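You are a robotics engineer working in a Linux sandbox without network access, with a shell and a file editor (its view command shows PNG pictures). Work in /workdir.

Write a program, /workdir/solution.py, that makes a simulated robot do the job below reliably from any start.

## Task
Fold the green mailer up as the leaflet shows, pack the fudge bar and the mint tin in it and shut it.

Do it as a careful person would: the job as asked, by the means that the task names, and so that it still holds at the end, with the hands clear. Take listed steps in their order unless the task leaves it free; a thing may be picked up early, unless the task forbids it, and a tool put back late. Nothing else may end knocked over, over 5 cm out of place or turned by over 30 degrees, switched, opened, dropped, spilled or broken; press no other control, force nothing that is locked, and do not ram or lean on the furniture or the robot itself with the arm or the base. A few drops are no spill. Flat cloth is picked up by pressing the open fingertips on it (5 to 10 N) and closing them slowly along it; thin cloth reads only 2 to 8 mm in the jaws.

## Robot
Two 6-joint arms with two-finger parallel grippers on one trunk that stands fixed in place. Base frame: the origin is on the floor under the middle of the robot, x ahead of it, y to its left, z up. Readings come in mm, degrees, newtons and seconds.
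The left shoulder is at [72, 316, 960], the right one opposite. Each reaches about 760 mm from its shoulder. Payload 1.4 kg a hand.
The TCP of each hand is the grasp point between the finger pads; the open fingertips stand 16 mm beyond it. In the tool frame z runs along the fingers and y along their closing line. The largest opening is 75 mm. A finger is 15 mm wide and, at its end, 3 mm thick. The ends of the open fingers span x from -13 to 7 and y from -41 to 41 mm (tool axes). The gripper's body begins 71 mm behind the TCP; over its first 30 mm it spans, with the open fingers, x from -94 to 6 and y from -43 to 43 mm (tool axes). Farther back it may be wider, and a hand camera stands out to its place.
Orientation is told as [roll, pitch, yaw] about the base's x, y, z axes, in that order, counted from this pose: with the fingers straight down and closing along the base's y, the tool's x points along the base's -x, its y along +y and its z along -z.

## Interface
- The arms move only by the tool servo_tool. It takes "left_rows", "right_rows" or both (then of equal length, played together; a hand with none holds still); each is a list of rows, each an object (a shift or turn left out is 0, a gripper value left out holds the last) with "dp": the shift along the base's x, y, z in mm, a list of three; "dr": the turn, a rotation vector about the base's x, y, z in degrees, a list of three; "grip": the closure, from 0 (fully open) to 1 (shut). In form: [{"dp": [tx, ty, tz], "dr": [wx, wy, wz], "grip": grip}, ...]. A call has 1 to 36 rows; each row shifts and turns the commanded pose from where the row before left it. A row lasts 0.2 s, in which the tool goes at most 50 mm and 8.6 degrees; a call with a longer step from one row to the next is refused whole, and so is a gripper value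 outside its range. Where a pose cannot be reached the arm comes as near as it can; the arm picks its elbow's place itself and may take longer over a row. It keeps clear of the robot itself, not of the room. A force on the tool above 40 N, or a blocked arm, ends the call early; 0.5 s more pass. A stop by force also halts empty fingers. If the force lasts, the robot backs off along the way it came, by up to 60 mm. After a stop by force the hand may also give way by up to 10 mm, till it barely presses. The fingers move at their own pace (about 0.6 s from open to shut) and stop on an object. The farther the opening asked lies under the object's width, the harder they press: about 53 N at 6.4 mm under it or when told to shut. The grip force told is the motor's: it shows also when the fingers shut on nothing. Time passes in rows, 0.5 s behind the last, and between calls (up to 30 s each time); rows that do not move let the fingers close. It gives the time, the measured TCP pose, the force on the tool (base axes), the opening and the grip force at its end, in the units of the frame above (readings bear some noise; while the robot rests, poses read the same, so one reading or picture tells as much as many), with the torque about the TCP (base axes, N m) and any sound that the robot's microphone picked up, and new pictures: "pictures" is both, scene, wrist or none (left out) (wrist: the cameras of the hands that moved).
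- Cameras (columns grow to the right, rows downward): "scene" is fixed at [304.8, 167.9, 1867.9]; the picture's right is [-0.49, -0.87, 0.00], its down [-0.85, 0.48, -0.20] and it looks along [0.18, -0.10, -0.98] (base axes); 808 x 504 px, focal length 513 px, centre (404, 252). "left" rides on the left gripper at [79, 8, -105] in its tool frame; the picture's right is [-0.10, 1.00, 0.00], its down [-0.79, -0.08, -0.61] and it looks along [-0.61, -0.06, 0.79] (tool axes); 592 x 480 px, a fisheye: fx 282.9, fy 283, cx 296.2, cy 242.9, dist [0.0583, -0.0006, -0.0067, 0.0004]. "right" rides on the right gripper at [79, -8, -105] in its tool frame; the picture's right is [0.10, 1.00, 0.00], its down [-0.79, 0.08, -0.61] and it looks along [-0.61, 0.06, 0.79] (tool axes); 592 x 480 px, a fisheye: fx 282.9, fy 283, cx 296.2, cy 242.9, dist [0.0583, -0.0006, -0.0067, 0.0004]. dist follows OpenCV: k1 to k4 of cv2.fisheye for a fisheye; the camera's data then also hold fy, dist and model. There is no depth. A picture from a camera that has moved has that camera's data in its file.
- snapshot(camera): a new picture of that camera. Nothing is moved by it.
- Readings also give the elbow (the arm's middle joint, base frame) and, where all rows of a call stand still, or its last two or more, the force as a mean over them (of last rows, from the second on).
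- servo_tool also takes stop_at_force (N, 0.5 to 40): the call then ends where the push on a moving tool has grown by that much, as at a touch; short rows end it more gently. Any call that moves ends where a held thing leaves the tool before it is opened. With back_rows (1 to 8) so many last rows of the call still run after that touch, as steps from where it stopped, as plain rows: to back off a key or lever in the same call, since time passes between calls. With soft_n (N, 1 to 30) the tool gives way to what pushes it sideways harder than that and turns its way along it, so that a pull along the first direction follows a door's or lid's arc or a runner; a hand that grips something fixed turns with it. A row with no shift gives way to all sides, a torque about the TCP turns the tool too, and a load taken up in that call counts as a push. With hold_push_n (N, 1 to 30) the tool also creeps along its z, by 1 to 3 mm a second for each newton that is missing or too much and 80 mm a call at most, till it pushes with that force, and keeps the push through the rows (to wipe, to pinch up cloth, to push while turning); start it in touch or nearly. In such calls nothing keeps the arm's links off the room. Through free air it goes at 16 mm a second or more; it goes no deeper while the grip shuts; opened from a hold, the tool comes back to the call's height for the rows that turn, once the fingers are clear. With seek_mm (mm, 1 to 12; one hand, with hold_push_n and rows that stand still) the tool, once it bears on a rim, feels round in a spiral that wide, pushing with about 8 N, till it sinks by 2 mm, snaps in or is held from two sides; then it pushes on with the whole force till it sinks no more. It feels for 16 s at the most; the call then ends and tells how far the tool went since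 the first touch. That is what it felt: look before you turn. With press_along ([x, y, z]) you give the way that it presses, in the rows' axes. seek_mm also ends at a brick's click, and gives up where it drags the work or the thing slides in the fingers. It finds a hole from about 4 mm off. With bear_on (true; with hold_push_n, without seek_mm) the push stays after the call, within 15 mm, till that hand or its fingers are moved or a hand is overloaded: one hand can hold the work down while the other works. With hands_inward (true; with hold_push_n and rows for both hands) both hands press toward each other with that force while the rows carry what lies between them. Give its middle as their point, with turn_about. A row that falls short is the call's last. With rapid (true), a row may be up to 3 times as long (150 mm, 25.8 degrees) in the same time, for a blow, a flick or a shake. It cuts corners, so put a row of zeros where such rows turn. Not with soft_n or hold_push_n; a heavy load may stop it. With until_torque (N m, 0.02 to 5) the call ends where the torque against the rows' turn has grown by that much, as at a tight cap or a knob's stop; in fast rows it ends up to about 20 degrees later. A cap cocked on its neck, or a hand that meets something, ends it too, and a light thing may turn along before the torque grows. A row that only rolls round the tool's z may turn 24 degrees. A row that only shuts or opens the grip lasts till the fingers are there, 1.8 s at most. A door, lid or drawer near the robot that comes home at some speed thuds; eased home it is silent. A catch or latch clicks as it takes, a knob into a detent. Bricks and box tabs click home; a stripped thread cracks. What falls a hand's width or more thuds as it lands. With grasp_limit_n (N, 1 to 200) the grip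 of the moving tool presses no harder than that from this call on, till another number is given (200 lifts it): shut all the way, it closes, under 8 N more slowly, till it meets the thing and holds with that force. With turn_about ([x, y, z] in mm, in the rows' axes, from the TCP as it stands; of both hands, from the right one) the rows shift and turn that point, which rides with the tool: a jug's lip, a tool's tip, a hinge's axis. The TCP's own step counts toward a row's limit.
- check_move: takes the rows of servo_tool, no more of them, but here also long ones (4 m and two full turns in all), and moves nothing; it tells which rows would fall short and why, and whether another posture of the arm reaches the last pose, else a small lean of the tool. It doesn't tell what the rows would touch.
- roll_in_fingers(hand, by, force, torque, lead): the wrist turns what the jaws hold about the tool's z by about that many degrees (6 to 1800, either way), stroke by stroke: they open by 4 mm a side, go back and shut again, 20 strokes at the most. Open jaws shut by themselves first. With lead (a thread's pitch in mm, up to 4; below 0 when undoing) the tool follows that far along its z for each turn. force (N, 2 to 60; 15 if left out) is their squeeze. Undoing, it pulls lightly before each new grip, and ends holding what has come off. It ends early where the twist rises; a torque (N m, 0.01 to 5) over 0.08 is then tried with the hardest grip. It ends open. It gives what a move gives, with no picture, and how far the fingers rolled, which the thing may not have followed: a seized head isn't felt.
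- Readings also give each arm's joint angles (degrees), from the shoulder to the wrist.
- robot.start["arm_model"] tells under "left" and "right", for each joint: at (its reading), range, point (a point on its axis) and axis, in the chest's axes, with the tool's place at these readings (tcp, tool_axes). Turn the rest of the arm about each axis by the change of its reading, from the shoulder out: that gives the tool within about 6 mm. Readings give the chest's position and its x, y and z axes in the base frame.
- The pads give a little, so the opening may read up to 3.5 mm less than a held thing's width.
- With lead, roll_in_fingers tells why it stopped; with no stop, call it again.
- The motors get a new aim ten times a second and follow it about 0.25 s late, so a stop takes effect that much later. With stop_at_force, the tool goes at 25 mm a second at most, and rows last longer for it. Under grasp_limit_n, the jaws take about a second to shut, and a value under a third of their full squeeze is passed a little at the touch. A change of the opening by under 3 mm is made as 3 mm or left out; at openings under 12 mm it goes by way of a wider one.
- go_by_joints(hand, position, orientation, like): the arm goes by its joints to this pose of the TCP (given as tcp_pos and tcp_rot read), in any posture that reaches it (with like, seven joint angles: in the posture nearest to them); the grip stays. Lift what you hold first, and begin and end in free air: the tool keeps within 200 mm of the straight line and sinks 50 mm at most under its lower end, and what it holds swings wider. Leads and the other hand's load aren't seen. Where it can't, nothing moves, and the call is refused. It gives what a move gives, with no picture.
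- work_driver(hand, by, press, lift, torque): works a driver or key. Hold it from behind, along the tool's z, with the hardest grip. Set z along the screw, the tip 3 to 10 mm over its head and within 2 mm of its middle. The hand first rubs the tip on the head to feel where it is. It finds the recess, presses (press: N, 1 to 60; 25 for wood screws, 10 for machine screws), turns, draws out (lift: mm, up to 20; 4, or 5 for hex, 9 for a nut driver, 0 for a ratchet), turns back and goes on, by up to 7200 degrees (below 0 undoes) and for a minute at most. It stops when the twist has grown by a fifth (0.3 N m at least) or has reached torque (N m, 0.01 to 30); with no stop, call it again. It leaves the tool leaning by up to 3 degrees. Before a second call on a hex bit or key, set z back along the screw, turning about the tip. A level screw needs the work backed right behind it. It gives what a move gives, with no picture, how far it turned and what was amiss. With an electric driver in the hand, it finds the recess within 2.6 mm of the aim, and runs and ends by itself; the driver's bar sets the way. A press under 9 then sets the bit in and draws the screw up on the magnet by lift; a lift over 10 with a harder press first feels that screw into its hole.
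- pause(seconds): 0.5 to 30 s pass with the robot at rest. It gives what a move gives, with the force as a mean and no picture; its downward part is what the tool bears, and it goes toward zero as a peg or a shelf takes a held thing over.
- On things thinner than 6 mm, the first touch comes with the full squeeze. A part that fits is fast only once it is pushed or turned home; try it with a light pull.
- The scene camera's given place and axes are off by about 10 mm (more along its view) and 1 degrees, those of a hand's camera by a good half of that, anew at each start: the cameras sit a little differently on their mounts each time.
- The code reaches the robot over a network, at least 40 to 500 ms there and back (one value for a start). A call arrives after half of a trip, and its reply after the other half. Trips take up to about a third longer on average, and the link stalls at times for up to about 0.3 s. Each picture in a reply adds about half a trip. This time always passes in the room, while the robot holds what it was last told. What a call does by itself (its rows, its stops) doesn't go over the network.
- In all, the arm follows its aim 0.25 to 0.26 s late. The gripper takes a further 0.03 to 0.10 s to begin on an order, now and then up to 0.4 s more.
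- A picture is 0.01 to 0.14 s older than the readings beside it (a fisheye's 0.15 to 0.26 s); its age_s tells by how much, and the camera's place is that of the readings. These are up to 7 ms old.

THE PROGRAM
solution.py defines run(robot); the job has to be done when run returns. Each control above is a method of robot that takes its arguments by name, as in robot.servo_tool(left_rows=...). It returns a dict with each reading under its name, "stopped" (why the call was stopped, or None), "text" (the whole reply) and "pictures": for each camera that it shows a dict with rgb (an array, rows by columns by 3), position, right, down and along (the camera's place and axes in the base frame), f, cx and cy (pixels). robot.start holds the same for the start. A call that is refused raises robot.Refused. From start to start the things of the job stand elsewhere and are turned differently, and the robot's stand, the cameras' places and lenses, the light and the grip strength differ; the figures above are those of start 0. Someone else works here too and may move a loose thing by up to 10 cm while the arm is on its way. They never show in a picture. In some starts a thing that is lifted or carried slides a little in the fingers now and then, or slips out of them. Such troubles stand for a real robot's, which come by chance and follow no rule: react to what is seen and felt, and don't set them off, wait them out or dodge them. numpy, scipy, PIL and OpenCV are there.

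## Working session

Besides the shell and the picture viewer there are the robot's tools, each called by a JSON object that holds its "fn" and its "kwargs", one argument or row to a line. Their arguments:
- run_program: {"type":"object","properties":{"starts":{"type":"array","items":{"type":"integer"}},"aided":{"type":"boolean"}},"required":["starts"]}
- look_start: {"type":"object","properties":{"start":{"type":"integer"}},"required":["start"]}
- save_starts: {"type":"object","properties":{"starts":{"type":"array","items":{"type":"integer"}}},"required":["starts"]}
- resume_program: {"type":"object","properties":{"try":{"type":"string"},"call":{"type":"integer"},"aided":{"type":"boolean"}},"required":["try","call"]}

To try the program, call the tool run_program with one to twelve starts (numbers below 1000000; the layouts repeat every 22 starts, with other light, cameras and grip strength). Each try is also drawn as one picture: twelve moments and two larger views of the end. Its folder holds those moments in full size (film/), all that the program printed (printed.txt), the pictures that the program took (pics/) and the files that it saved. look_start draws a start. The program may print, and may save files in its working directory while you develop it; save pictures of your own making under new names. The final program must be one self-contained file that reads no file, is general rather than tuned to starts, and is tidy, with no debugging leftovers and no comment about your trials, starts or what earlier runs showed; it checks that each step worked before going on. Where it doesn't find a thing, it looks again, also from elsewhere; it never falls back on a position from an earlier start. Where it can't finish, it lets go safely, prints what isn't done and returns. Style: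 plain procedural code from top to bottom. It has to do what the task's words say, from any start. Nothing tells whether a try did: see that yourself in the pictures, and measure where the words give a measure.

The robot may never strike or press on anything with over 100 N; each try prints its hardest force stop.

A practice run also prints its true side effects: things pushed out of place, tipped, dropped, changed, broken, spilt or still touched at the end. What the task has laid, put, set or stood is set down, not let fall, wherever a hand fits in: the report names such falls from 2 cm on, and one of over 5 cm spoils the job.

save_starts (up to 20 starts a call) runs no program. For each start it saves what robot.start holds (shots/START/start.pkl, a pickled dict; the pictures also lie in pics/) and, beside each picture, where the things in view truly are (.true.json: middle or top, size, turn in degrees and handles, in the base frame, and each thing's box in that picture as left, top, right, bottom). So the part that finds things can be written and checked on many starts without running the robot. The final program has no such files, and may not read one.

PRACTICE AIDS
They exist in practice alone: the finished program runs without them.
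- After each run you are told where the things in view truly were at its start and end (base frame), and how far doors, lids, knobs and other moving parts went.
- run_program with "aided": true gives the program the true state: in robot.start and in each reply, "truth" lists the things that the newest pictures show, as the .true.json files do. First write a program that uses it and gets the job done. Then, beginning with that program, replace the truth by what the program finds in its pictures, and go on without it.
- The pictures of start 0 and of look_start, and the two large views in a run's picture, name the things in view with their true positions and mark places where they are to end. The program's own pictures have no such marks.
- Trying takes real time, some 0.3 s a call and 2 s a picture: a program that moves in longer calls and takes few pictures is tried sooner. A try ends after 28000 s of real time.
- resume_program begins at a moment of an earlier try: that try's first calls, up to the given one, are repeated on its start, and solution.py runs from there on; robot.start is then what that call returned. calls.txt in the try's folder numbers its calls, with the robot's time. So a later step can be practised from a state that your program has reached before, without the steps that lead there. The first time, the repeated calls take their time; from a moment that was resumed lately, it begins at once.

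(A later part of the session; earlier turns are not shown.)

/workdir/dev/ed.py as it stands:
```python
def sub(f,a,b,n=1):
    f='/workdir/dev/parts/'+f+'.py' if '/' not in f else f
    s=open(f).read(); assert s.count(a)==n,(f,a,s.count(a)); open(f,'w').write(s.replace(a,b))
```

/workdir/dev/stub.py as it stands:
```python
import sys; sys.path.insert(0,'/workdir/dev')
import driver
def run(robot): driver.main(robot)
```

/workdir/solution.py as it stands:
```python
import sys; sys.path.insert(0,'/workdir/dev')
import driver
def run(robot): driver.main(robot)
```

```bash
cd /workdir
awk '/^-- 11 /{p=1} p' runs/066_start22/log.txt | sed 's/ stops so far.*//' | cut -c1-190 | sed -n '14,50p'; echo; awk '/^-- 11 /{p=1} /^-- 12 /{p=0} p' runs/066_start24/log.txt | sed 's/ stops so far.*//' | cut -c1-190 | sed -n '16,50p'
```

```text
215 roll_side_wall:1338 r @93,10,116 e-0,-0,0 F2,1,1 w0.0/40 l @-6,-57,28 e-1,-0,-2 F-3,-2,13 w2.5/28 box409,0,-90/z1,t0 ro=85 rt=7 ri=6 rbe=89 
216 roll_side_wall:1339 r @77,7,74 e-4,-5,-6 F0,1,2 w66.0/0 l @-6,-57,27 e-1,-1,-2 F-3,-2,12 w2.5/28 box409,0,-90 ro=82 rt=81 ri=12 
217 roll_side_wall:1340 r @82,10,21 e-3,-2,-3 F0,1,2 w46.5/0 l @-6,-57,28 e-1,-0,-2 F-2,-1,13 w2.5/28 ro=88 ri=71 
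218 roll_side_wall:1341 r @83,10,20 e-7,-2,-0 F-2,0,2 w23.0/1 l @-6,-57,28 e-1,-0,-2 F-2,-1,12 w2.5/28 rt=87 ri=78 
219 pinch_wall:1355 r @89,10,20 e-1,-2,0 F-1,-0,1 w8.8/29 ro=90 rt=70 ri=110 
220 pinch_wall:1362 r @87,12,21 e-3,0,1 F0,-1,0 w13.8/0 ri=105 
221 pinch_wall:1363 r @89,12,22 e-1,0,2 F-0,-1,1 w9.0/11 ri=111 
222 seat_tabs:1374 r @88,21,19 e-2,-3,11 F2,-9,15 w8.8/32 box415,1,-88 F=88 ri=109 
223 press_home:1347 r @87,19,16 e-3,-5,9 F4,-10,24 w8.8/32 
224 press_home:1347 r @86,19,16 e-4,-5,8 F3,-14,28 w8.8/32 rt=72 
225 press_home:1350 r @88,21,18 e-3,-3,10 F2,-9,17 w8.8/32 box416,1,-88 
226 seat_tabs:1376 r @89,19,14 e0,0,0 F0,0,0 w15.8/0 box416,1,-89/z1,t0 rt=69 stopped in row 2 (right hand): the force on the tool passed its limit at 40 N (t
PRINT While rolling the right wall in: a move was cut short: stopped in row 2 (right hand): the force on the tool passed its limit at 40 N (the readings are from after the stop); the command
227 let_go:468 l @-5,-50,30 e-0,-0,-0 F-0,-0,0 w16.5/0 box416,0,-89 
228 draw_back:476 l @-59,-54,121 e-1,-3,-5 F0,-0,-1 w16.5/0 
229 draw_back:476 r @94,-32,108 e5,-4,-8 F-0,-0,-1 w16.0/2 box367,-15,-87/z64,t16 ri=103 
232 withdraw:496 l @-330,-107,188 e1,-1,-2 F0,1,-0 w0.0/41 box365,-17,-87/z62,t16 
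233 withdraw:496 r @330,-103,188 e1,-1,-2 F-1,2,-1 w10.5/6 box282,-241,-89/z166,t51 ri=108 B=82 
237 looks:886 l @-442,-69,215 e-0,-1,-0 F1,-1,-1 w0.0/41 
239 looks:888 l @-330,-105,190 e1,1,0 F-1,3,2 w0.0/41 
240 looks:886 r @439,-64,215 e1,-2,-0 F-1,-1,-1 w10.2/5 box363,-351,-114/z190,t40 
242 looks:888 r @330,-102,189 e1,-0,-1 F1,3,0 w10.2/5 box285,-242,-90/z167,t51 
243 looks:886 l @-172,-56,215 e-1,-1,-0 F-1,1,-0 w0.0/40 
245 looks:888 l @-331,-106,190 e0,0,-0 F-0,1,-0 w0.0/41 
246 looks:886 r @171,-54,215 e2,-1,0 F-0,-2,-1 w8.8/24 box308,-93,-71/z192,t39 
248 looks:888 r @330,-101,189 e1,1,-1 F-1,-2,-2 w8.8/24 box287,-240,-91/z168,t51 
248 LOCATE n=7 cpu13 395,-2,-90 err 122.5,234.0,0.8 F=90/87 B=91/82 L=2/1 ro=90/90 ri=90/109  share 0.16,0.06,0.14,0.00,0.11,0.06 the mailer doesn't show as it should
PRINT Stopped: the mailer doesn't show as it should. Not done: rolling the right wall in, rolling the left wall in, packing the fudge bar, packing the mint tin, folding the right wing, foldi
END call 248 t=595 rfe=90 F=87 ro=90 rt=71 ri=109 lfe=97 rbe=90 B=82 lo=0 lt=-0 rw=1 lbe=90 L=1 lw=0 li=-0 T=1

240 roll_side_wall:1340 r @83,7,18 e-2,-5,-6 F0,-1,1 w45.0/1 l @-6,-58,28 e-1,-2,-1 F-2,-1,13 w2.5/26 ro=88 rt=86 ri=69 
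241 roll_side_wall:1341 r @84,11,20 e0,0,0 F-0,0,-0 w16.6/2 l @-5,-56,31 e0,0,0 F-1,-0,1 w2.5/27 box408,3,-89/z1,t0 rt=71 ri=101 stopped in row 4 (right hand): the held thing left the tool; 
PRINT While rolling the right wall in: a move was cut short: stopped in row 4 (right hand): the held thing left the tool; the commanded pose is now the measured one.
242 let_go:468 l @-6,-56,30 e0,0,0 F-1,-0,1 w16.6/0 box407,4,-89 lo=0 rt=75 ri=105 stopped in row 1 (right hand): the held thing left the tool; the commanded pose 
243 draw_back:476 l @-59,-57,124 e-0,-1,-1 F1,0,-1 w16.6/0 
244 draw_back:476 r @87,-38,120 e1,-2,-3 F-0,1,-1 w15.8/0 
247 withdraw:496 l @-330,-105,188 e1,1,-2 F2,-0,-1 w0.0/1 
248 withdraw:496 r @330,-109,189 e1,1,-1 F0,0,0 w0.0/2 
251 LOCATE n=3 cpu1 399,1,-88 err 0.6,-3.9,0.1 F=90/88 B=84/85 L=3/1 ro=103/90 ri=41/105  share 0.94 
252 grip_front_wall:1270 l @-5,-55,91 e0,3,1 F0,-1,1 w56.5/0 
253 grip_front_wall:1271 l @-6,-55,31 e-1,2,1 F1,-0,1 w56.5/0 
254 grip_card:983 l @-5,-57,30 e-0,-0,0 F-1,-1,0 w2.5/27 box408,3,-88/z1,t0 
255 grip_front_wall:1274 l @-6,-56,30 e-1,0,-2 F2,2,-4 w2.5/27 box408,4,-88/z1,t0 
256 grip_front_wall:1276 l @-5,-55,30 e-0,2,-2 F1,3,-1 w2.5/26 box404,5,-89/z1,t0 
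257 grip_front_wall:1277 l @-6,-56,27 e-1,1,-2 F-2,-1,13 w2.5/27 box404,5,-89 
258 stand_back_wall:1312 r @175,127,110 e3,-1,1 F-0,-3,0 w0.0/2 
259 stand_back_wall:1313 r @110,87,125 e-0,-0,-2 F1,6,-2 w0.0/2 box404,5,-89/z1,t0 
260 stand_back_wall:1314 r @111,50,130 e1,7,1 F2,3,-1 w0.0/2 box404,5,-89/z3,t2 B=91 L=6 rw=7 
261 stand_back_wall:1315 r @172,73,130 e-0,-1,0 F-1,-2,1 w0.0/2 box404,5,-89 L=1 rw=1 
262 roll_side_wall:1334 r @244,-23,38 e-1,2,3 F-1,-1,-0 w0.0/2 
263 roll_side_wall:1335 l @-7,-56,49 e-2,0,-4 F2,3,-3 w2.5/26 box400,3,-90/z13,t8 F=83 
264 roll_side_wall:1336 r @217,-26,4 e1,-1,-1 F3,4,-3 w0.0/2 box399,3,-90/z13,t8 lo=2 
265 roll_side_wall:1337 l @-7,-58,27 e-2,-1,-2 F-3,-1,15 w2.5/27 box401,5,-90/z1,t0 F=90 
266 roll_side_wall:1338 r @89,6,114 e-4,-4,-1 F1,-1,0 w0.0/2 l @-7,-59,27 e-2,-3,-2 F-4,-1,12 w2.5/27 
267 roll_side_wall:1339 r @83,0,67 e3,-12,-13 F-0,1,-0 w65.9/0 l @-6,-59,28 e-1,-2,-2 F-2,-1,13 w2.5/27 box401,5,-90 
268 roll_side_wall:1340 r @91,0,12 e6,-12,-12 F1,-1,0 w47.5/0 l @-7,-59,27 e-2,-3,-3 F-3,-1,13 w2.5/26 box401,5,-90/z1,t0 
269 roll_side_wall:1341 r @90,10,17 e-0,-2,-3 F0,0,-2 w18.0/0 l @-7,-59,27 e-2,-3,-3 F-3,-2,13 w2.5/27 
270 pinch_wall:1355 r @88,11,18 e-2,-1,-2 F-2,1,0 w8.6/36 box401,4,-90/z1,t0 
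271 pinch_wall:1362 r @88,11,18 e-2,-1,-2 F-1,0,-1 w13.7/0 box401,4,-90 
272 pinch_wall:1363 r @88,10,18 e-2,-2,-2 F-2,1,-0 w8.6/27 box401,4,-90/z1,t0 
273 pinch_wall:1362 r @88,10,18 e-2,-2,-2 F-1,1,-0 w13.7/0 
274 pinch_wall:1363 r @88,11,19 e-2,-1,-1 F-1,1,0 w9.0/13 
275 seat_tabs:1374 r @87,18,16 e-3,-5,8 F2,-9,14 w9.0/14 box406,5,-88 F=88 rt=77 
276 press_home:1347 r @86,18,10 e-4,-6,2 F1,-6,20 w9.4/9 rt=81 ri=99  heard: click, click
277 press_home:1347 r @85,18,9 e-5,-6,1 F0,-5,23 w9.4/10 
```

```bash
cd /workdir && python3 - <<'EOF'
import re,glob
for f in sorted(glob.glob('runs/06[36]*/log.txt')):
    out='';prev=''
    for l in open(f):
        m=re.match(r'\d+ (pinch_wall|seat_tabs|press_home):\d+ (.) @\S+,(\S+) e\S+ F\S+,(\S+) w(\S+)',l)
        if l.startswith('--') and out and out[-1]!='\n': out+='\n'
        if not m: continue
        k,h,z,F,w=m.groups(); W=float(w.split('/')[0])
        if k=='pinch_wall' and W<12: out+=' '+w
        elif k=='seat_tabs' and W<12: out+=' >'+w+'@'+z
        elif k=='seat_tabs' and W<20: out+=' O'
        if 'click' in l: out+=' CLICK(F%s)'%F
    if out: print(f[5:-8],out.strip('\n').replace('\n',' || ')[:420])
EOF
```

```text
063_start0  8.8/30 8.8/23 8.9/24 8.9/25 9.1/17 >9.1/16@17 CLICK(F16) O 8.7/37 8.9/27 8.9/24 9.2/11 >9.6/13@14 O 8.8/34 9.1/18 >9.1/18@18 O
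063_start11  8.5/38 10.0/5 9.2/8 >9.4/9@12 CLICK(F18) O 8.7/38 8.8/31 8.8/30 9.0/20 9.2/15 >9.2/16@18 O O 8.8/41 8.8/33 9.0/20 9.2/13 >9.3/13@13 O 8.7/38 8.8/32 8.8/30 8.8/31 9.0/20 >9.2/20@18 O O 8.8/37 8.8/32 8.8/32 8.8/32 9.0/19 >9.2/20@15 O O 8.8/38 8.8/30 9.2/13 >9.3/14@12 O
063_start13  8.6/39 8.8/19 >8.8/18@19 CLICK(F25) O ||  8.6/35 8.6/32 9.0/18 >9.0/19@19 CLICK(F25) O
063_start15  9.7/28 8.8/28 8.8/28 8.8/23 9.0/16 >9.0/17@21 CLICK(F21) O 8.8/36 9.0/25 9.0/24 9.2/10 >9.2/11@18 O 9.0/35 9.0/25 9.2/11 >9.2/10@19 O
063_start16  8.5/34 10.2/5 9.0/14 >9.0/14@16 CLICK(F20) O ||  2.5/36 3.0/9 >3.0/9@11 O 2.5/36 2.8/9 >2.8/9@13 O 8.5/34 8.8/20 8.8/21 9.0/12 >9.0/11@16 CLICK(F19) O
063_start17  8.8/36 9.2/11 >9.2/8@12 CLICK(F16) O 9.0/35 9.0/22 9.0/22 9.2/11 >9.2/10@14 O 9.0/35 9.5/11 >9.2/8@14 O
063_start2  8.5/36 9.0/11 >8.8/32@19 O O 8.8/36 8.8/28 8.8/26 8.8/27 9.0/16 >9.0/16@18 CLICK(F21) O ||  2.5/31 2.8/8 >3.0/8@9 O 8.5/36 8.8/23 9.2/8 >9.2/8@13 CLICK(F21) O 8.8/34 9.0/26 9.0/22 9.2/14 >9.5/11@17 O O 9.0/36 9.0/25 9.2/10 >9.5/11@12 O
063_start6  8.5/36 8.7/28 8.8/24 8.8/28 9.0/20 >9.0/19@20 CLICK(F23) O ||  8.5/41 8.7/34 8.7/33 8.7/33 9.0/20 >9.2/20@18 CLICK(F24) O
063_start8  8.7/34 8.8/24 8.8/20 8.8/20 9.2/9 >9.2/11@16 CLICK(F17) O ||  8.7/29 9.2/12 >8.7/32@18 O CLICK(F10)
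066_start13  8.6/40 8.8/30 9.2/14 >9.2/15@18 CLICK(F15) O ||  8.6/37 8.6/33 8.6/32 9.0/19 >9.0/20@18 CLICK(F26) O
066_start22  8.8/29 9.0/11 >8.8/32@19 O
066_start24  8.6/36 8.6/27 9.0/13 >9.0/14@16 CLICK(F20) O ||  8.6/35 8.6/23 9.0/7 >9.4/9@13 CLICK(F21) O
066_start3  8.6/29 8.9/25 8.9/27 8.9/29 8.9/18 >9.2/19@20 CLICK(F24) O ||  8.6/34 9.2/9 >9.2/9@17 CLICK(F21) O
066_start40  8.7/35 10.3/6 9.1/15 >9.1/10@16 CLICK(F16) O ||  8.7/32 8.7/33 8.7/32 9.1/19 >9.1/20@18 CLICK(F15) O
066_start8  8.7/37 8.8/20 9.2/11 >9.4/11@18 CLICK(F18) O ||  8.7/30 8.8/19 >9.0/19@19 CLICK(F20) O
```

```bash
cd /workdir && wc -l dev/parts/*.py && cat dev/parts/10_head.py dev/parts/40_motion.py
```

```text
   87 dev/parts/10_head.py
   70 dev/parts/20_mailer.py
  130 dev/parts/30_arms.py
  211 dev/parts/40_motion.py
  195 dev/parts/50_vision.py
  132 dev/parts/55_calib.py
   27 dev/parts/57_table.py
   96 dev/parts/58_locate.py
   97 dev/parts/60_tools.py
   90 dev/parts/65_slide.py
  105 dev/parts/70_walls.py
  176 dev/parts/72_ears.py
  103 dev/parts/75_items.py
  117 dev/parts/78_lid.py
   73 dev/parts/90_run.py
 1709 total
"""Fold the green mailer, pack the fudge bar and the mint tin in it, and shut it.

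Lengths are in mm, angles in degrees.  The work frame is the robot's base frame with z = 0 on the table.
The mailer's frame lies in the middle of its floor: u to the right, v toward the lid, z up.
A hand's pose is (position of the point between its fingertips, tool axes).
"""
from contextlib import suppress
from types import SimpleNamespace

import cv2
import numpy as np
from scipy.ndimage import map_coordinates
from scipy.optimize import least_squares
from scipy.sparse.csgraph import dijkstra

TABLE_HEIGHT = 740.0
HANDS = ("left", "right")
SIDE = {"left": -1, "right": 1}
OTHER = {"left": "right", "right": "left"}
JOINTS = [0, 1, 3, 4, 5, 6]
TIP = 16.0
OPEN = 75.0
STIFFNESS = np.array([80.0, 80.0, 80.0, 40.0, 15.0, 15.0])

rig = SimpleNamespace()
box = SimpleNamespace()


class Failed(Exception):
    """A step did not work."""


# ---------------------------------------------------------------- geometry

def vec(*values):
    return np.array(values, float)


def sin(angle):
    return np.sin(np.radians(angle))


def cos(angle):
    return np.cos(np.radians(angle))


def unit(v):
    return np.asarray(v, float) / np.linalg.norm(v)


def wrap(angle):
    return (angle + 180) % 360 - 180


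def rotation(rotvec):
    return cv2.Rodrigues(np.radians(np.asarray(rotvec, float)))[0]


def rotvec(matrix):
    return np.degrees(cv2.Rodrigues(matrix)[0].ravel())


def yawed(angle):
    return rotation([0, 0, angle])


def squared_up(matrix):
    u, _, v = np.linalg.svd(matrix)
    return u @ v


def tool_axes(heading, lean=0.0, back=0.0):
    """Fingers down, with the hand's bulge toward `heading`.  The wrist then leans away from the bulge by `back`,
    and to the right of it by `lean`."""
    return yawed(heading) @ rotation([lean, 0, 0]) @ rotation([0, -back, 0]) @ np.diag([-1.0, 1.0, -1.0])


def along_outline(corners, step):
    """Points along a closed polygon, and the direction of its edge at each."""
    points, directions = [], []
    for a, b in zip(corners, np.roll(corners, -1, axis=0)):
        count = int(np.ceil(np.linalg.norm(b - a) / step))
        points += [a + (b - a) * (i + 0.5) / count for i in range(count)]
        directions += [unit(b - a)] * count
    return np.array(points), np.array(directions)


# ---------------------------------------------------------------- moving

def joints_now(hand):
    return np.array(rig.reply[hand + "_joint angles"])[JOINTS]


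def pose_now(hand):
    return true_pose(rig.arms[hand], joints_now(hand))


def aimed_pose(hand):
    return true_pose(rig.arms[hand], rig.arms[hand].posture)


def width_now(hand):
    return rig.reply[hand + "_width"]


def stop(position, axes, opening=None, force=(0, 0, 0)):
    """A waypoint: the hand's pose, its opening, and the force that it puts on what it touches there."""
    return position, axes, opening, np.array(force, float)


def play(tracks, **options):
    """Send each hand's track, a list of (posture, opening, force), one row for each entry."""
    count = max(len(track) for track in tracks.values())
    for first in range(0, count, 36):
        rows, before = {}, {hand: dict(vars(rig.arms[hand])) for hand in tracks}
        for hand, track in tracks.items():
            arm = rig.arms[hand]
            rows[hand + "_rows"] = []
            for i in range(first, min(count, first + 36)):
                arm.posture, opening, arm.force = track[min(i, len(track) - 1)]
                aim = leaning_in(arm, arm.posture, arm.force)
                (p0, r0), (p1, r1) = model_pose(arm, arm.aim), model_pose(arm, aim)
                row = {"dp": (p1 - p0 - TIP * (r1[:, 2] - r0[:, 2])).tolist(), "dr": rotvec(r1 @ r0.T).tolist()}
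                if opening != arm.opening:
                    row["grip"] = float(1 - opening / OPEN)
                rows[hand + "_rows"].append(row)
                arm.aim, arm.opening = aim, opening
        try:
            rig.reply = rig.robot.servo_tool(**rows, **options)
        except rig.robot.Refused as refusal:
            for hand in tracks:
                vars(rig.arms[hand]).update(before[hand])
            raise Failed(f"a move was refused: {refusal}") from None
        rig.clicks += "click" in rig.reply["text"]
        if rig.reply["stopped"] or "out of reach" in rig.reply["text"]:
            for hand in HANDS if rig.reply["stopped"] else tracks:
                arm = rig.arms[hand]
                arm.aim = arm.posture = joints_now(hand)
                arm.force = np.zeros(3)
            raise Failed("a move was cut short: %s" % (rig.reply["stopped"] or "out of reach"))


def straight_track(hand, stops, speed=80, turn=32, start=None):
    """The track through the stops in straight lines; None if it is out of reach."""
    arm = rig.arms[hand]
    joints, opening, force = start or (arm.posture, arm.opening, arm.force)
    (position, axes), track = true_pose(arm, joints), []
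    for target, target_axes, target_opening, target_force in stops:
        target_opening = opening if target_opening is None else target_opening
        shift, swing = target - position, rotvec(target_axes @ axes.T)
        steps = int(np.ceil(max(np.linalg.norm(shift) / (0.2 * speed), np.linalg.norm(swing) / (0.2 * turn),
                                np.linalg.norm(target_force - force) / (0.05 * speed), 0.5)))
        for share in np.arange(1, steps + 1) / steps:
            joints = solve_joints(arm, (position + share * shift, rotation(share * swing) @ axes), joints)
            if joints is None:
                return None
            track.append((joints, round(opening + share * (target_opening - opening), 1),
                          force + share * (target_force - force)))
        position, axes, opening, force = target, target_axes, target_opening, target_force
    return track


def move(hand, stops, speed=80, turn=32, hold=0.0, **options):
    """Take one hand through the stops, and let it stay at the last for `hold` seconds."""
    track = straight_track(hand, stops, speed, turn)
    if track is None:
        raise Failed(f"the {hand} hand can't reach its path")
    play({hand: track + track[-1:] * round(hold / 0.2)}, **options)


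def set_opening(hand, opening, hold=0.6, **options):
    """Move the fingers.  A hand that pushes creeps on meanwhile, as rows that stand still would take its push away."""
    arm = rig.arms[hand]
    play({hand: [(arm.posture, opening, arm.force * (1.02 + 0.02 * row)) for row in range(round(hold / 0.2))]}, **options)


def joint_track(hand, postures, opening):
    """The track that goes by the joints from each of the postures to the next."""
    arm, track = rig.arms[hand], []
    for a, b in zip(postures, postures[1:]):
        poses = [model_pose(arm, joints) for joints in np.linspace(a, b, 9)]
        rows = max(max(np.linalg.norm(p1 - p0) / 42, np.linalg.norm(rotvec(r1 @ r0.T)) / 8)
                   for (p0, r0), (p1, r1) in zip(poses, poses[1:]))
        track += list(np.linspace(a, b, int(8 * rows) + 2)[1:])
    return [(joints, arm.opening if i < len(track) // 3 else opening, np.zeros(3)) for i, joints in enumerate(track)]


def obstacle_points():
    points = [mailer_points(box.place, box.folds), mailer_points(box.place, box.folds, "rim"), rig.fixtures]
    points += [item_points(name, place) for name, place in rig.items.items()]
    points = np.vstack(points)
    return points[points[:, 2] > 5]


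def route(hand, goal, opening):
    """A track to the posture `goal` that keeps clear of everything, or None."""
    arm, obstacles = rig.arms[hand], obstacle_points()
    widths = {opening, arm.opening}

    def clearance(joints):
        return min(min(room_clearance(hand, joints, w, obstacles), self_clearance(hand, joints, w) + 8) for w in widths)

    def is_clear(a, b):
        ends = [(nodes[i], room) for i, room in enumerate(room_at_ends) if i in (a, b)]
        return all(clearance(joints) >= min([14] + [room - 1 + 0.3 * np.abs(joints - end).max() for end, room in ends])
                   for joints in np.linspace(nodes[a], nodes[b], int(np.abs(nodes[a] - nodes[b]).max() / 2.5) + 4)[1:-1])

    nodes, aside = [arm.posture, goal], vec(0, -SIDE[hand], 0)
    room_at_ends = [clearance(joints) for joints in nodes]
    for end in nodes[:2]:
        position, axes = true_pose(arm, end)
        places = [position - d * axes[:, 2] for d in (40, 100)] + [position + vec(0, 0, d) for d in (50, 120)]
        places += [vec(*position[:2], z) + d * aside + vec(x, 0, 0)
                   for z in (position[2] + 40, 200, 275) for d in (0, 110, 220) for x in (0, -80)]
        nodes += [solve_joints(arm, (place, axes), end) for place in places]
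        nodes += [posture(hand, (place, tool_axes(0, 0, back))) for place in places[4:] for back in (0, 30) if place[2] > 190]
    nodes = np.array(nodes[:2] + [joints for joints in nodes[2:] if joints is not None and clearance(joints) > 14])
    costs, checked = np.linalg.norm((nodes[:, None] - nodes) * vec(1, 1, 1, 0.7, 0.7, 0.4), axis=2) + 4, set()
    for _ in range(400):
        before = dijkstra(costs, indices=0, return_predecessors=True)[1]
        if before[1] < 0:
            break
        way = [1]
        while way[0] != 0:
            way.insert(0, before[way[0]])
        for a, b in zip(way, way[1:]):
            if (a, b) not in checked and not is_clear(a, b):
                costs[a, b] = costs[b, a] = 0
                break
            checked.add((a, b))
        else:
            return joint_track(hand, list(nodes[way]), opening)
    return None


def travel(hand, place, hold=0.2, **options):
    """Go through free air to a stop."""
    goal = posture(hand, place)
    track = None if goal is None else route(hand, goal, rig.arms[hand].opening if place[2] is None else place[2])
    if track is None:
        raise Failed(f"the {hand} hand finds no way to its place")
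    play({hand: track + track[-1:] * round(hold / 0.2)}, **options)


def rest_pose(hand):
    return stop(vec(290, -330 * SIDE[hand], 190), tool_axes(0), 0)


def is_resting(hand):
    return np.linalg.norm(aimed_pose(hand)[0] - rest_pose(hand)[0]) < 0.2


def rest(hand):
    if not is_resting(hand):
        travel(hand, rest_pose(hand))


def let_go(hand):
    """Stop pushing and open the fingers round what they hold, setting an item down first."""
    arm, width = rig.arms[hand], width_now(hand)
    position, axes = pose_now(hand)
    if arm.force.any():
        move(hand, [stop(position, axes)], hold=0.2)
    if arm.opening == 0 and width > 40:
        with suppress(Failed):
            move(hand, [stop(vec(*position[:2], 9), axes)], 25, stop_at_force=10)
    if arm.opening == 0 and width > 1.5:
        set_opening(hand, min(OPEN, width + 14))


def draw_back(hand):
    position, axes = pose_now(hand)
    for back, up in ((70, 50), (35, 70), (0, 90), (70, 0), (35, 0)):
        stops = [stop(position - b * axes[:, 2] + vec(0, 0, z), axes) for b, z in ((0, 0), (back, 0), (back, up))]
        if straight_track(hand, stops):
            return move(hand, stops, hold=0.2)


def take_bearings(hand):
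    """In free air, tell the robot outright where the hand is to stand, as a stop may have changed its command."""
    arm = rig.arms[hand]
    joints = joints_now(hand)
    rig.reply = rig.robot.go_by_joints(hand=hand, position=list(rig.reply[hand + "_tcp_pos"]),
                                       orientation=list(rig.reply[hand + "_tcp_rot"]))
    arm.aim = arm.posture = joints
    arm.force = np.zeros(3)


def withdraw():
    """Take both hands off their work and back to their rests."""
    busy = [hand for hand in HANDS if not is_resting(hand)]
    busy.sort(key=lambda hand: -pose_now(hand)[0][2])
    for action in (let_go, draw_back, take_bearings, rest, rest):
        for hand in busy:
            with suppress(Failed, rig.robot.Refused):
                action(hand)
```

```bash
cd /workdir && cat dev/parts/72_ears.py dev/parts/90_run.py
```

```text
# ---------------------------------------------------------------- the ears and the side walls

def facing_place():
    """Where the mailer stands with its front wall toward the robot."""
    return vec(max(392, rig.table.near + 68), 0, -90)


def bearing(name, point, folds, axes, force=0.0, gap=4.0):
    """The stop at which shut fingers bear on the outside of a panel, at a point of the flat blank, with these folds."""
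    turn, origin = panel_frames(box.place, {**box.folds, **folds})[name]
    return stop(turn @ vec(*point, -gap) + origin, axes, 0, force * turn[:, 2])


def box_axes(hand, lean, back, heading=0.0):
    """Tool axes for the mailer with its lid away from the robot; lean and heading count toward the hand's own side."""
    return tool_axes(box.place[2] + 90 - SIDE[hand] * heading, SIDE[hand] * lean, back)


def on_front_wall(hand, angle=90.0, height=0.0, down=0.0, above=0.0):
    """The stop at which a hand, leaning to its own side, has the middle of the front wall between its fingers.
    Lifted by `height`, the mailer's far side rises the most."""
    axes = box_axes(hand, angle - 90, 48 + height / 6, -90)
    along = yawed(box.place[2]) @ vec(0, -cos(angle), sin(angle))
    return stop(on_box(SIDE[hand] * 5, -FLOOR_V, 1.5 + height) + (28 + above) * along, axes, None, (0, 0, -down))


def grip_front_wall(hand):
    """Take the front wall, stand it upright, and hold the mailer down by it."""
    angle = min(box.folds["front"], 90)
    travel(hand, stop(*on_front_wall(hand, angle, above=60)[:2], 56))
    move(hand, [on_front_wall(hand, angle)], hold=0.2)
    grip_card(hand, 25)
    if not is_at(facing_place(), 7, 3):
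        move(hand, [on_front_wall(hand, angle, 3)])
        box.place = facing_place()
        move(hand, [on_front_wall(hand, angle, 3)], 60, 20)
    move(hand, [on_front_wall(hand, angle, down=6), on_front_wall(hand, down=12)], 60)
    box.folds["front"] = 90


def release_front_wall(hand):
    move(hand, [on_front_wall(hand)])
    set_opening(hand, 36)
    move(hand, [on_front_wall(hand, above=65)], 120)


def fold_ear(hand, end):
    """Sweep an ear round as far as it goes and hold it there, so that it stays at about a right angle."""
    name, s = f"{hand} {end} ear", SIDE[hand]
    if end == "back":
        point, approach = (s * (EAR_U + 38), FLOOR_V + 18), [on_box(s * 168, 98, 45), on_box(s * 122, 96, 20)]
        tools = (45, 4, 0), (48, -8, 16), (53, -10, 26), (55, -9, 28), (57, -6, 28), (58, -3, 29), (58, 0, 32)
    else:
        point, approach = (s * (EAR_U + 38), -FLOOR_V - 26), [on_box(s * 165, -100, 70), on_box(s * 128, -92, 26)]
        tools = (35, 5), (35, 5), (35, 10), (35, 15), (30, 20), (25, 22), (22, 22)
    axes = [box_axes(hand, *tool) for tool in tools]
    travel(hand, stop(approach[0], axes[0], 0))
    move(hand, [stop(approach[1], axes[0])], 100)
    work(hand, [bearing(name, point, {name: a}, tool, 2.5) for a, tool in zip((0, 25, 50, 75, 100, 120), axes)], 100)
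    work(hand, [bearing(name, point, {name: 153 if end == "back" else 135}, axes[-1], 3)], 60, hold=4)
    work(hand, [bearing(name, point, {name: a}, axes[4]) for a in (110, 80, 55)], 100)
    box.folds[name] = 92


def stand_back_wall(hand):
    """Push the lid from behind, by its wing, till the back wall's ears stand on the floor."""
    s, axes = SIDE[hand], box_axes(hand, 58, 8)

    def behind(u, angle):
        return bearing(hand + " wing", (s * u, 185), {"back": angle, "lid": 0, hand + " wing": 0}, axes, gap=7)

    travel(hand, stop(*behind(172, 60)[:2], 0))
    move(hand, [behind(110, 60), behind(110, 80)], 100)
    move(hand, [behind(110, 100)], 50, hold=0.6)
    move(hand, [behind(110, 86), behind(172, 86)], 100)
    box.folds["back"] = 91


def astride(hand, u, height, opening=None, down=0.0, v=12):
    """The stop at which a hand has its side's doubled wall between the fingers."""
    return stop(on_box(SIDE[hand] * u, v, height), box_axes(hand, 0, 42), opening, (0, 0, -down))


def roll_side_wall(hand):
    """Raise the outer wall, and roll the inner wall over the ears and down into the mailer."""
    s, holder = SIDE[hand], OTHER[hand]

    def crank(outer, roll, radius, v, lean, back, force, opening=0):
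        folds = {hand + " outer": outer, hand + " top": roll / 2, hand + " inner": roll / 2}
        position, axes, _, push = bearing(hand + " inner", (s * (163 + radius), v), folds, box_axes(hand, lean, back), force, 3)
        return stop(position - s * axes[:, 1] * opening / 2, axes, opening, push)

    low = box_axes(hand, 50, 0)
    travel(hand, stop(on_box(s * (SIDE_EDGE + 20), -25, 35), low, 0))
    move(holder, [on_front_wall(holder, 90), on_front_wall(holder, 90, 24)], 60)
    move(hand, [stop(on_box(s * (SIDE_EDGE + 14), -25, 5), low), stop(on_box(s * (SIDE_EDGE - 9), -25, 5), low)])
    move(holder, [on_front_wall(holder), on_front_wall(holder, down=12)], 60)
    work(hand, [crank(a, 0, 44, v, 50, back, 2) for a, v, back in ((15, -15, 0), (35, -8, 8), (55, 0, 18), (75, 6, 28), (92, 10, 36))], 130)
    work(hand, [crank(92, roll, 40, 12, lean, 42, 5, opening) for roll, lean, opening in ((25, 35, 0), (45, 18, 0), (65, 5, 30), (80, 0, 66))], 80)
    work(hand, [astride(hand, 85, 62, 66, 6), astride(hand, 85, 42, 58, 8), astride(hand, 85, 24, 46, 4)], 60, hold=0.4)
    work(hand, [astride(hand, 87, 20, 32, 2), astride(hand, 90, 20, 16)], 20)


def press_home(hand):
    """Press on the doubled wall's top with the palm, ever harder, up to a firm push; then ease off."""
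    for down in range(12, 37, 4):
        move(hand, [astride(hand, 90, 8, down=down, v=24)], 40, hold=0.2)
        if rig.reply[hand + "_wrist_force"][2] > 26:
            break
    move(hand, [astride(hand, 90, 8, down=6, v=24)])


def pinch_wall(hand):
    """Pinch the doubled wall till its tabs stand over their slots, and keep it so with a light grip."""
    set_opening(hand, 0, 1.0, grasp_limit_n=38)
    if width_now(hand) < 7:
        raise Failed(f"the {hand} wall isn't between the fingers")
    if width_now(hand) > 9.5:
        move(hand, [astride(hand, 90, 34)], 20, hold=0.4)
        move(hand, [astride(hand, 90, 20)], 40)
    for force in (7.5, 11, 11, 14):
        set_opening(hand, 14, 0.2)
        set_opening(hand, 0, 1.2, grasp_limit_n=force)
        if width_now(hand) < 9.6 and rig.reply[hand + "_finger_force"] < 19:
            break


def seat_tabs(hand):
    """Press the doubled wall down through the pinching fingers till its tabs click into their slots."""
    clicks = rig.clicks
    for _ in range(4):
        try:
            pinch_wall(hand)
            move(hand, [astride(hand, 90, 8, down=4, v=24)], 30)
            press_home(hand)
            set_opening(hand, 16)
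            press_home(hand)
        finally:
            if rig.clicks > clicks:
                box.latched.add(hand)
                box.folds.update(front=90, back=90)
        if hand in box.latched:
            break
        move(hand, [astride(hand, 90, 20)], 60)
    move(hand, [astride(hand, 90, 12, 26, v=22), astride(hand, 90, 30, 36), astride(hand, 90, 95, v=-15)], 100)


def fold_ears(hand):
    grip_front_wall(OTHER[hand])
    for end in ("back", "front"):
        if box.folds[f"{hand} {end} ear"] < 70:
            fold_ear(hand, end)
    rest(hand)
    release_front_wall(OTHER[hand])


def is_rolled(hand):
    return box.folds[hand + " outer"] > 78 and box.folds[hand + " top"] + box.folds[hand + " inner"] > 150


def fold_side_wall(hand):
    rolled = is_rolled(hand)
    grip_front_wall(OTHER[hand])
    if rolled:
        travel(hand, astride(hand, 90, 95, 36, v=-15))
        move(hand, [astride(hand, 90, 30), astride(hand, 90, 20, 16)], 60)
    else:
        if not box.latched:
            stand_back_wall(hand)
        roll_side_wall(hand)
    box.folds.update({f"{hand} {part}": 90 for part in ("outer", "top", "inner", "front ear", "back ear")})
    seat_tabs(hand)
    rest(hand)
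    release_front_wall(OTHER[hand])


# ---------------------------------------------------------------- the job

def survey():
    """Calibrate the hands on the flat blank, and find the table and the items."""
    for count in (8, 9, 12):
        try:
            map_table(calibrate(count))
            return locate(items=ITEMS)
        except Failed as trouble:
            print(f"While looking round: {trouble}.")
            withdraw()
    raise Failed("the things weren't found")


def step(what, is_done, action, *arguments, folds=(), items=(), tries=3):
    """A step of the job: its action is tried till the pictures after it show it done."""
    return SimpleNamespace(what=what, is_done=is_done, action=action, arguments=arguments, folds=folds, items=items, tries=tries)


def folded(angle, *names):
    return lambda: all(box.folds[name] > angle for name in names)


def job():
    ears = {hand: (hand + " back ear", hand + " front ear") for hand in HANDS}
    walls = ("front", "back", "lid") + ears["left"] + ears["right"]
    steps = [step(f"putting the {name} aside", lambda name=name: is_aside(name), put_aside, name, items=[name])
             for name in ITEMS]
    steps += [
        step("laying the blank out", lambda: is_at(sideways_place(), 22, 6), slide_blank, items=ITEMS, tries=12),
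        *steps,
        step("starting the front wall", folded(12, "front"), start_front_wall, folds=("front", "back", "floor")),
        step("folding the back wall up", folded(60, "back"), fold_back_wall, folds=walls),
        step("folding the front wall up", folded(66, "front"), fold_front_wall, folds=walls),
        step("turning the mailer", lambda: is_at(facing_place(), 45, 14), turn_box, folds=walls)]
    steps += [step(f"folding the {hand} ears in", folded(70, *ears[hand]), fold_ears, hand, folds=walls) for hand in HANDS]
    steps += [step(f"rolling the {hand} wall in", lambda hand=hand: is_rolled(hand) and hand in box.latched, fold_side_wall,
                   hand, folds=("front", "back", "lid", hand + " outer", hand + " inner")) for hand in HANDS[::-1]]
    steps += [step(f"packing the {name}", lambda name=name: in_mailer(rig.items[name]), pack, name,
                   folds=["lid"], items=ITEMS, tries=5) for name in ITEMS]
    steps += [step(f"folding the {hand} wing", folded(91, hand + " wing"), fold_wing, hand,
                   folds=("lid", "tuck", hand + " wing")) for hand in HANDS[::-1]]
    return steps + [
        step("folding the tuck", folded(52, "tuck"), crease_tuck, "right", folds=("lid", "tuck")),
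        step("shutting the lid", folded(84, "lid"), shut_lid, "right", folds=("lid", "tuck"))]


def carry_out(step):
    for _ in range(step.tries):
        if step.is_done():
            return
        try:
            step.action(*step.arguments)
        except Failed as trouble:
            print(f"While {step.what}: {trouble}.")
            withdraw()
        locate(step.folds, step.items)
    if not step.is_done():
        raise Failed(f"{step.what} didn't work")


def run(robot):
    get_ready(robot)
    steps = job()
    try:
        survey()
        while steps:
            carry_out(steps[0])
            steps.pop(0)
        print("The mailer is folded, packed and shut.")
    except Failed as trouble:
        withdraw()
        print(f"Stopped: {trouble}. Not done:", ", ".join(step.what for step in steps))
```

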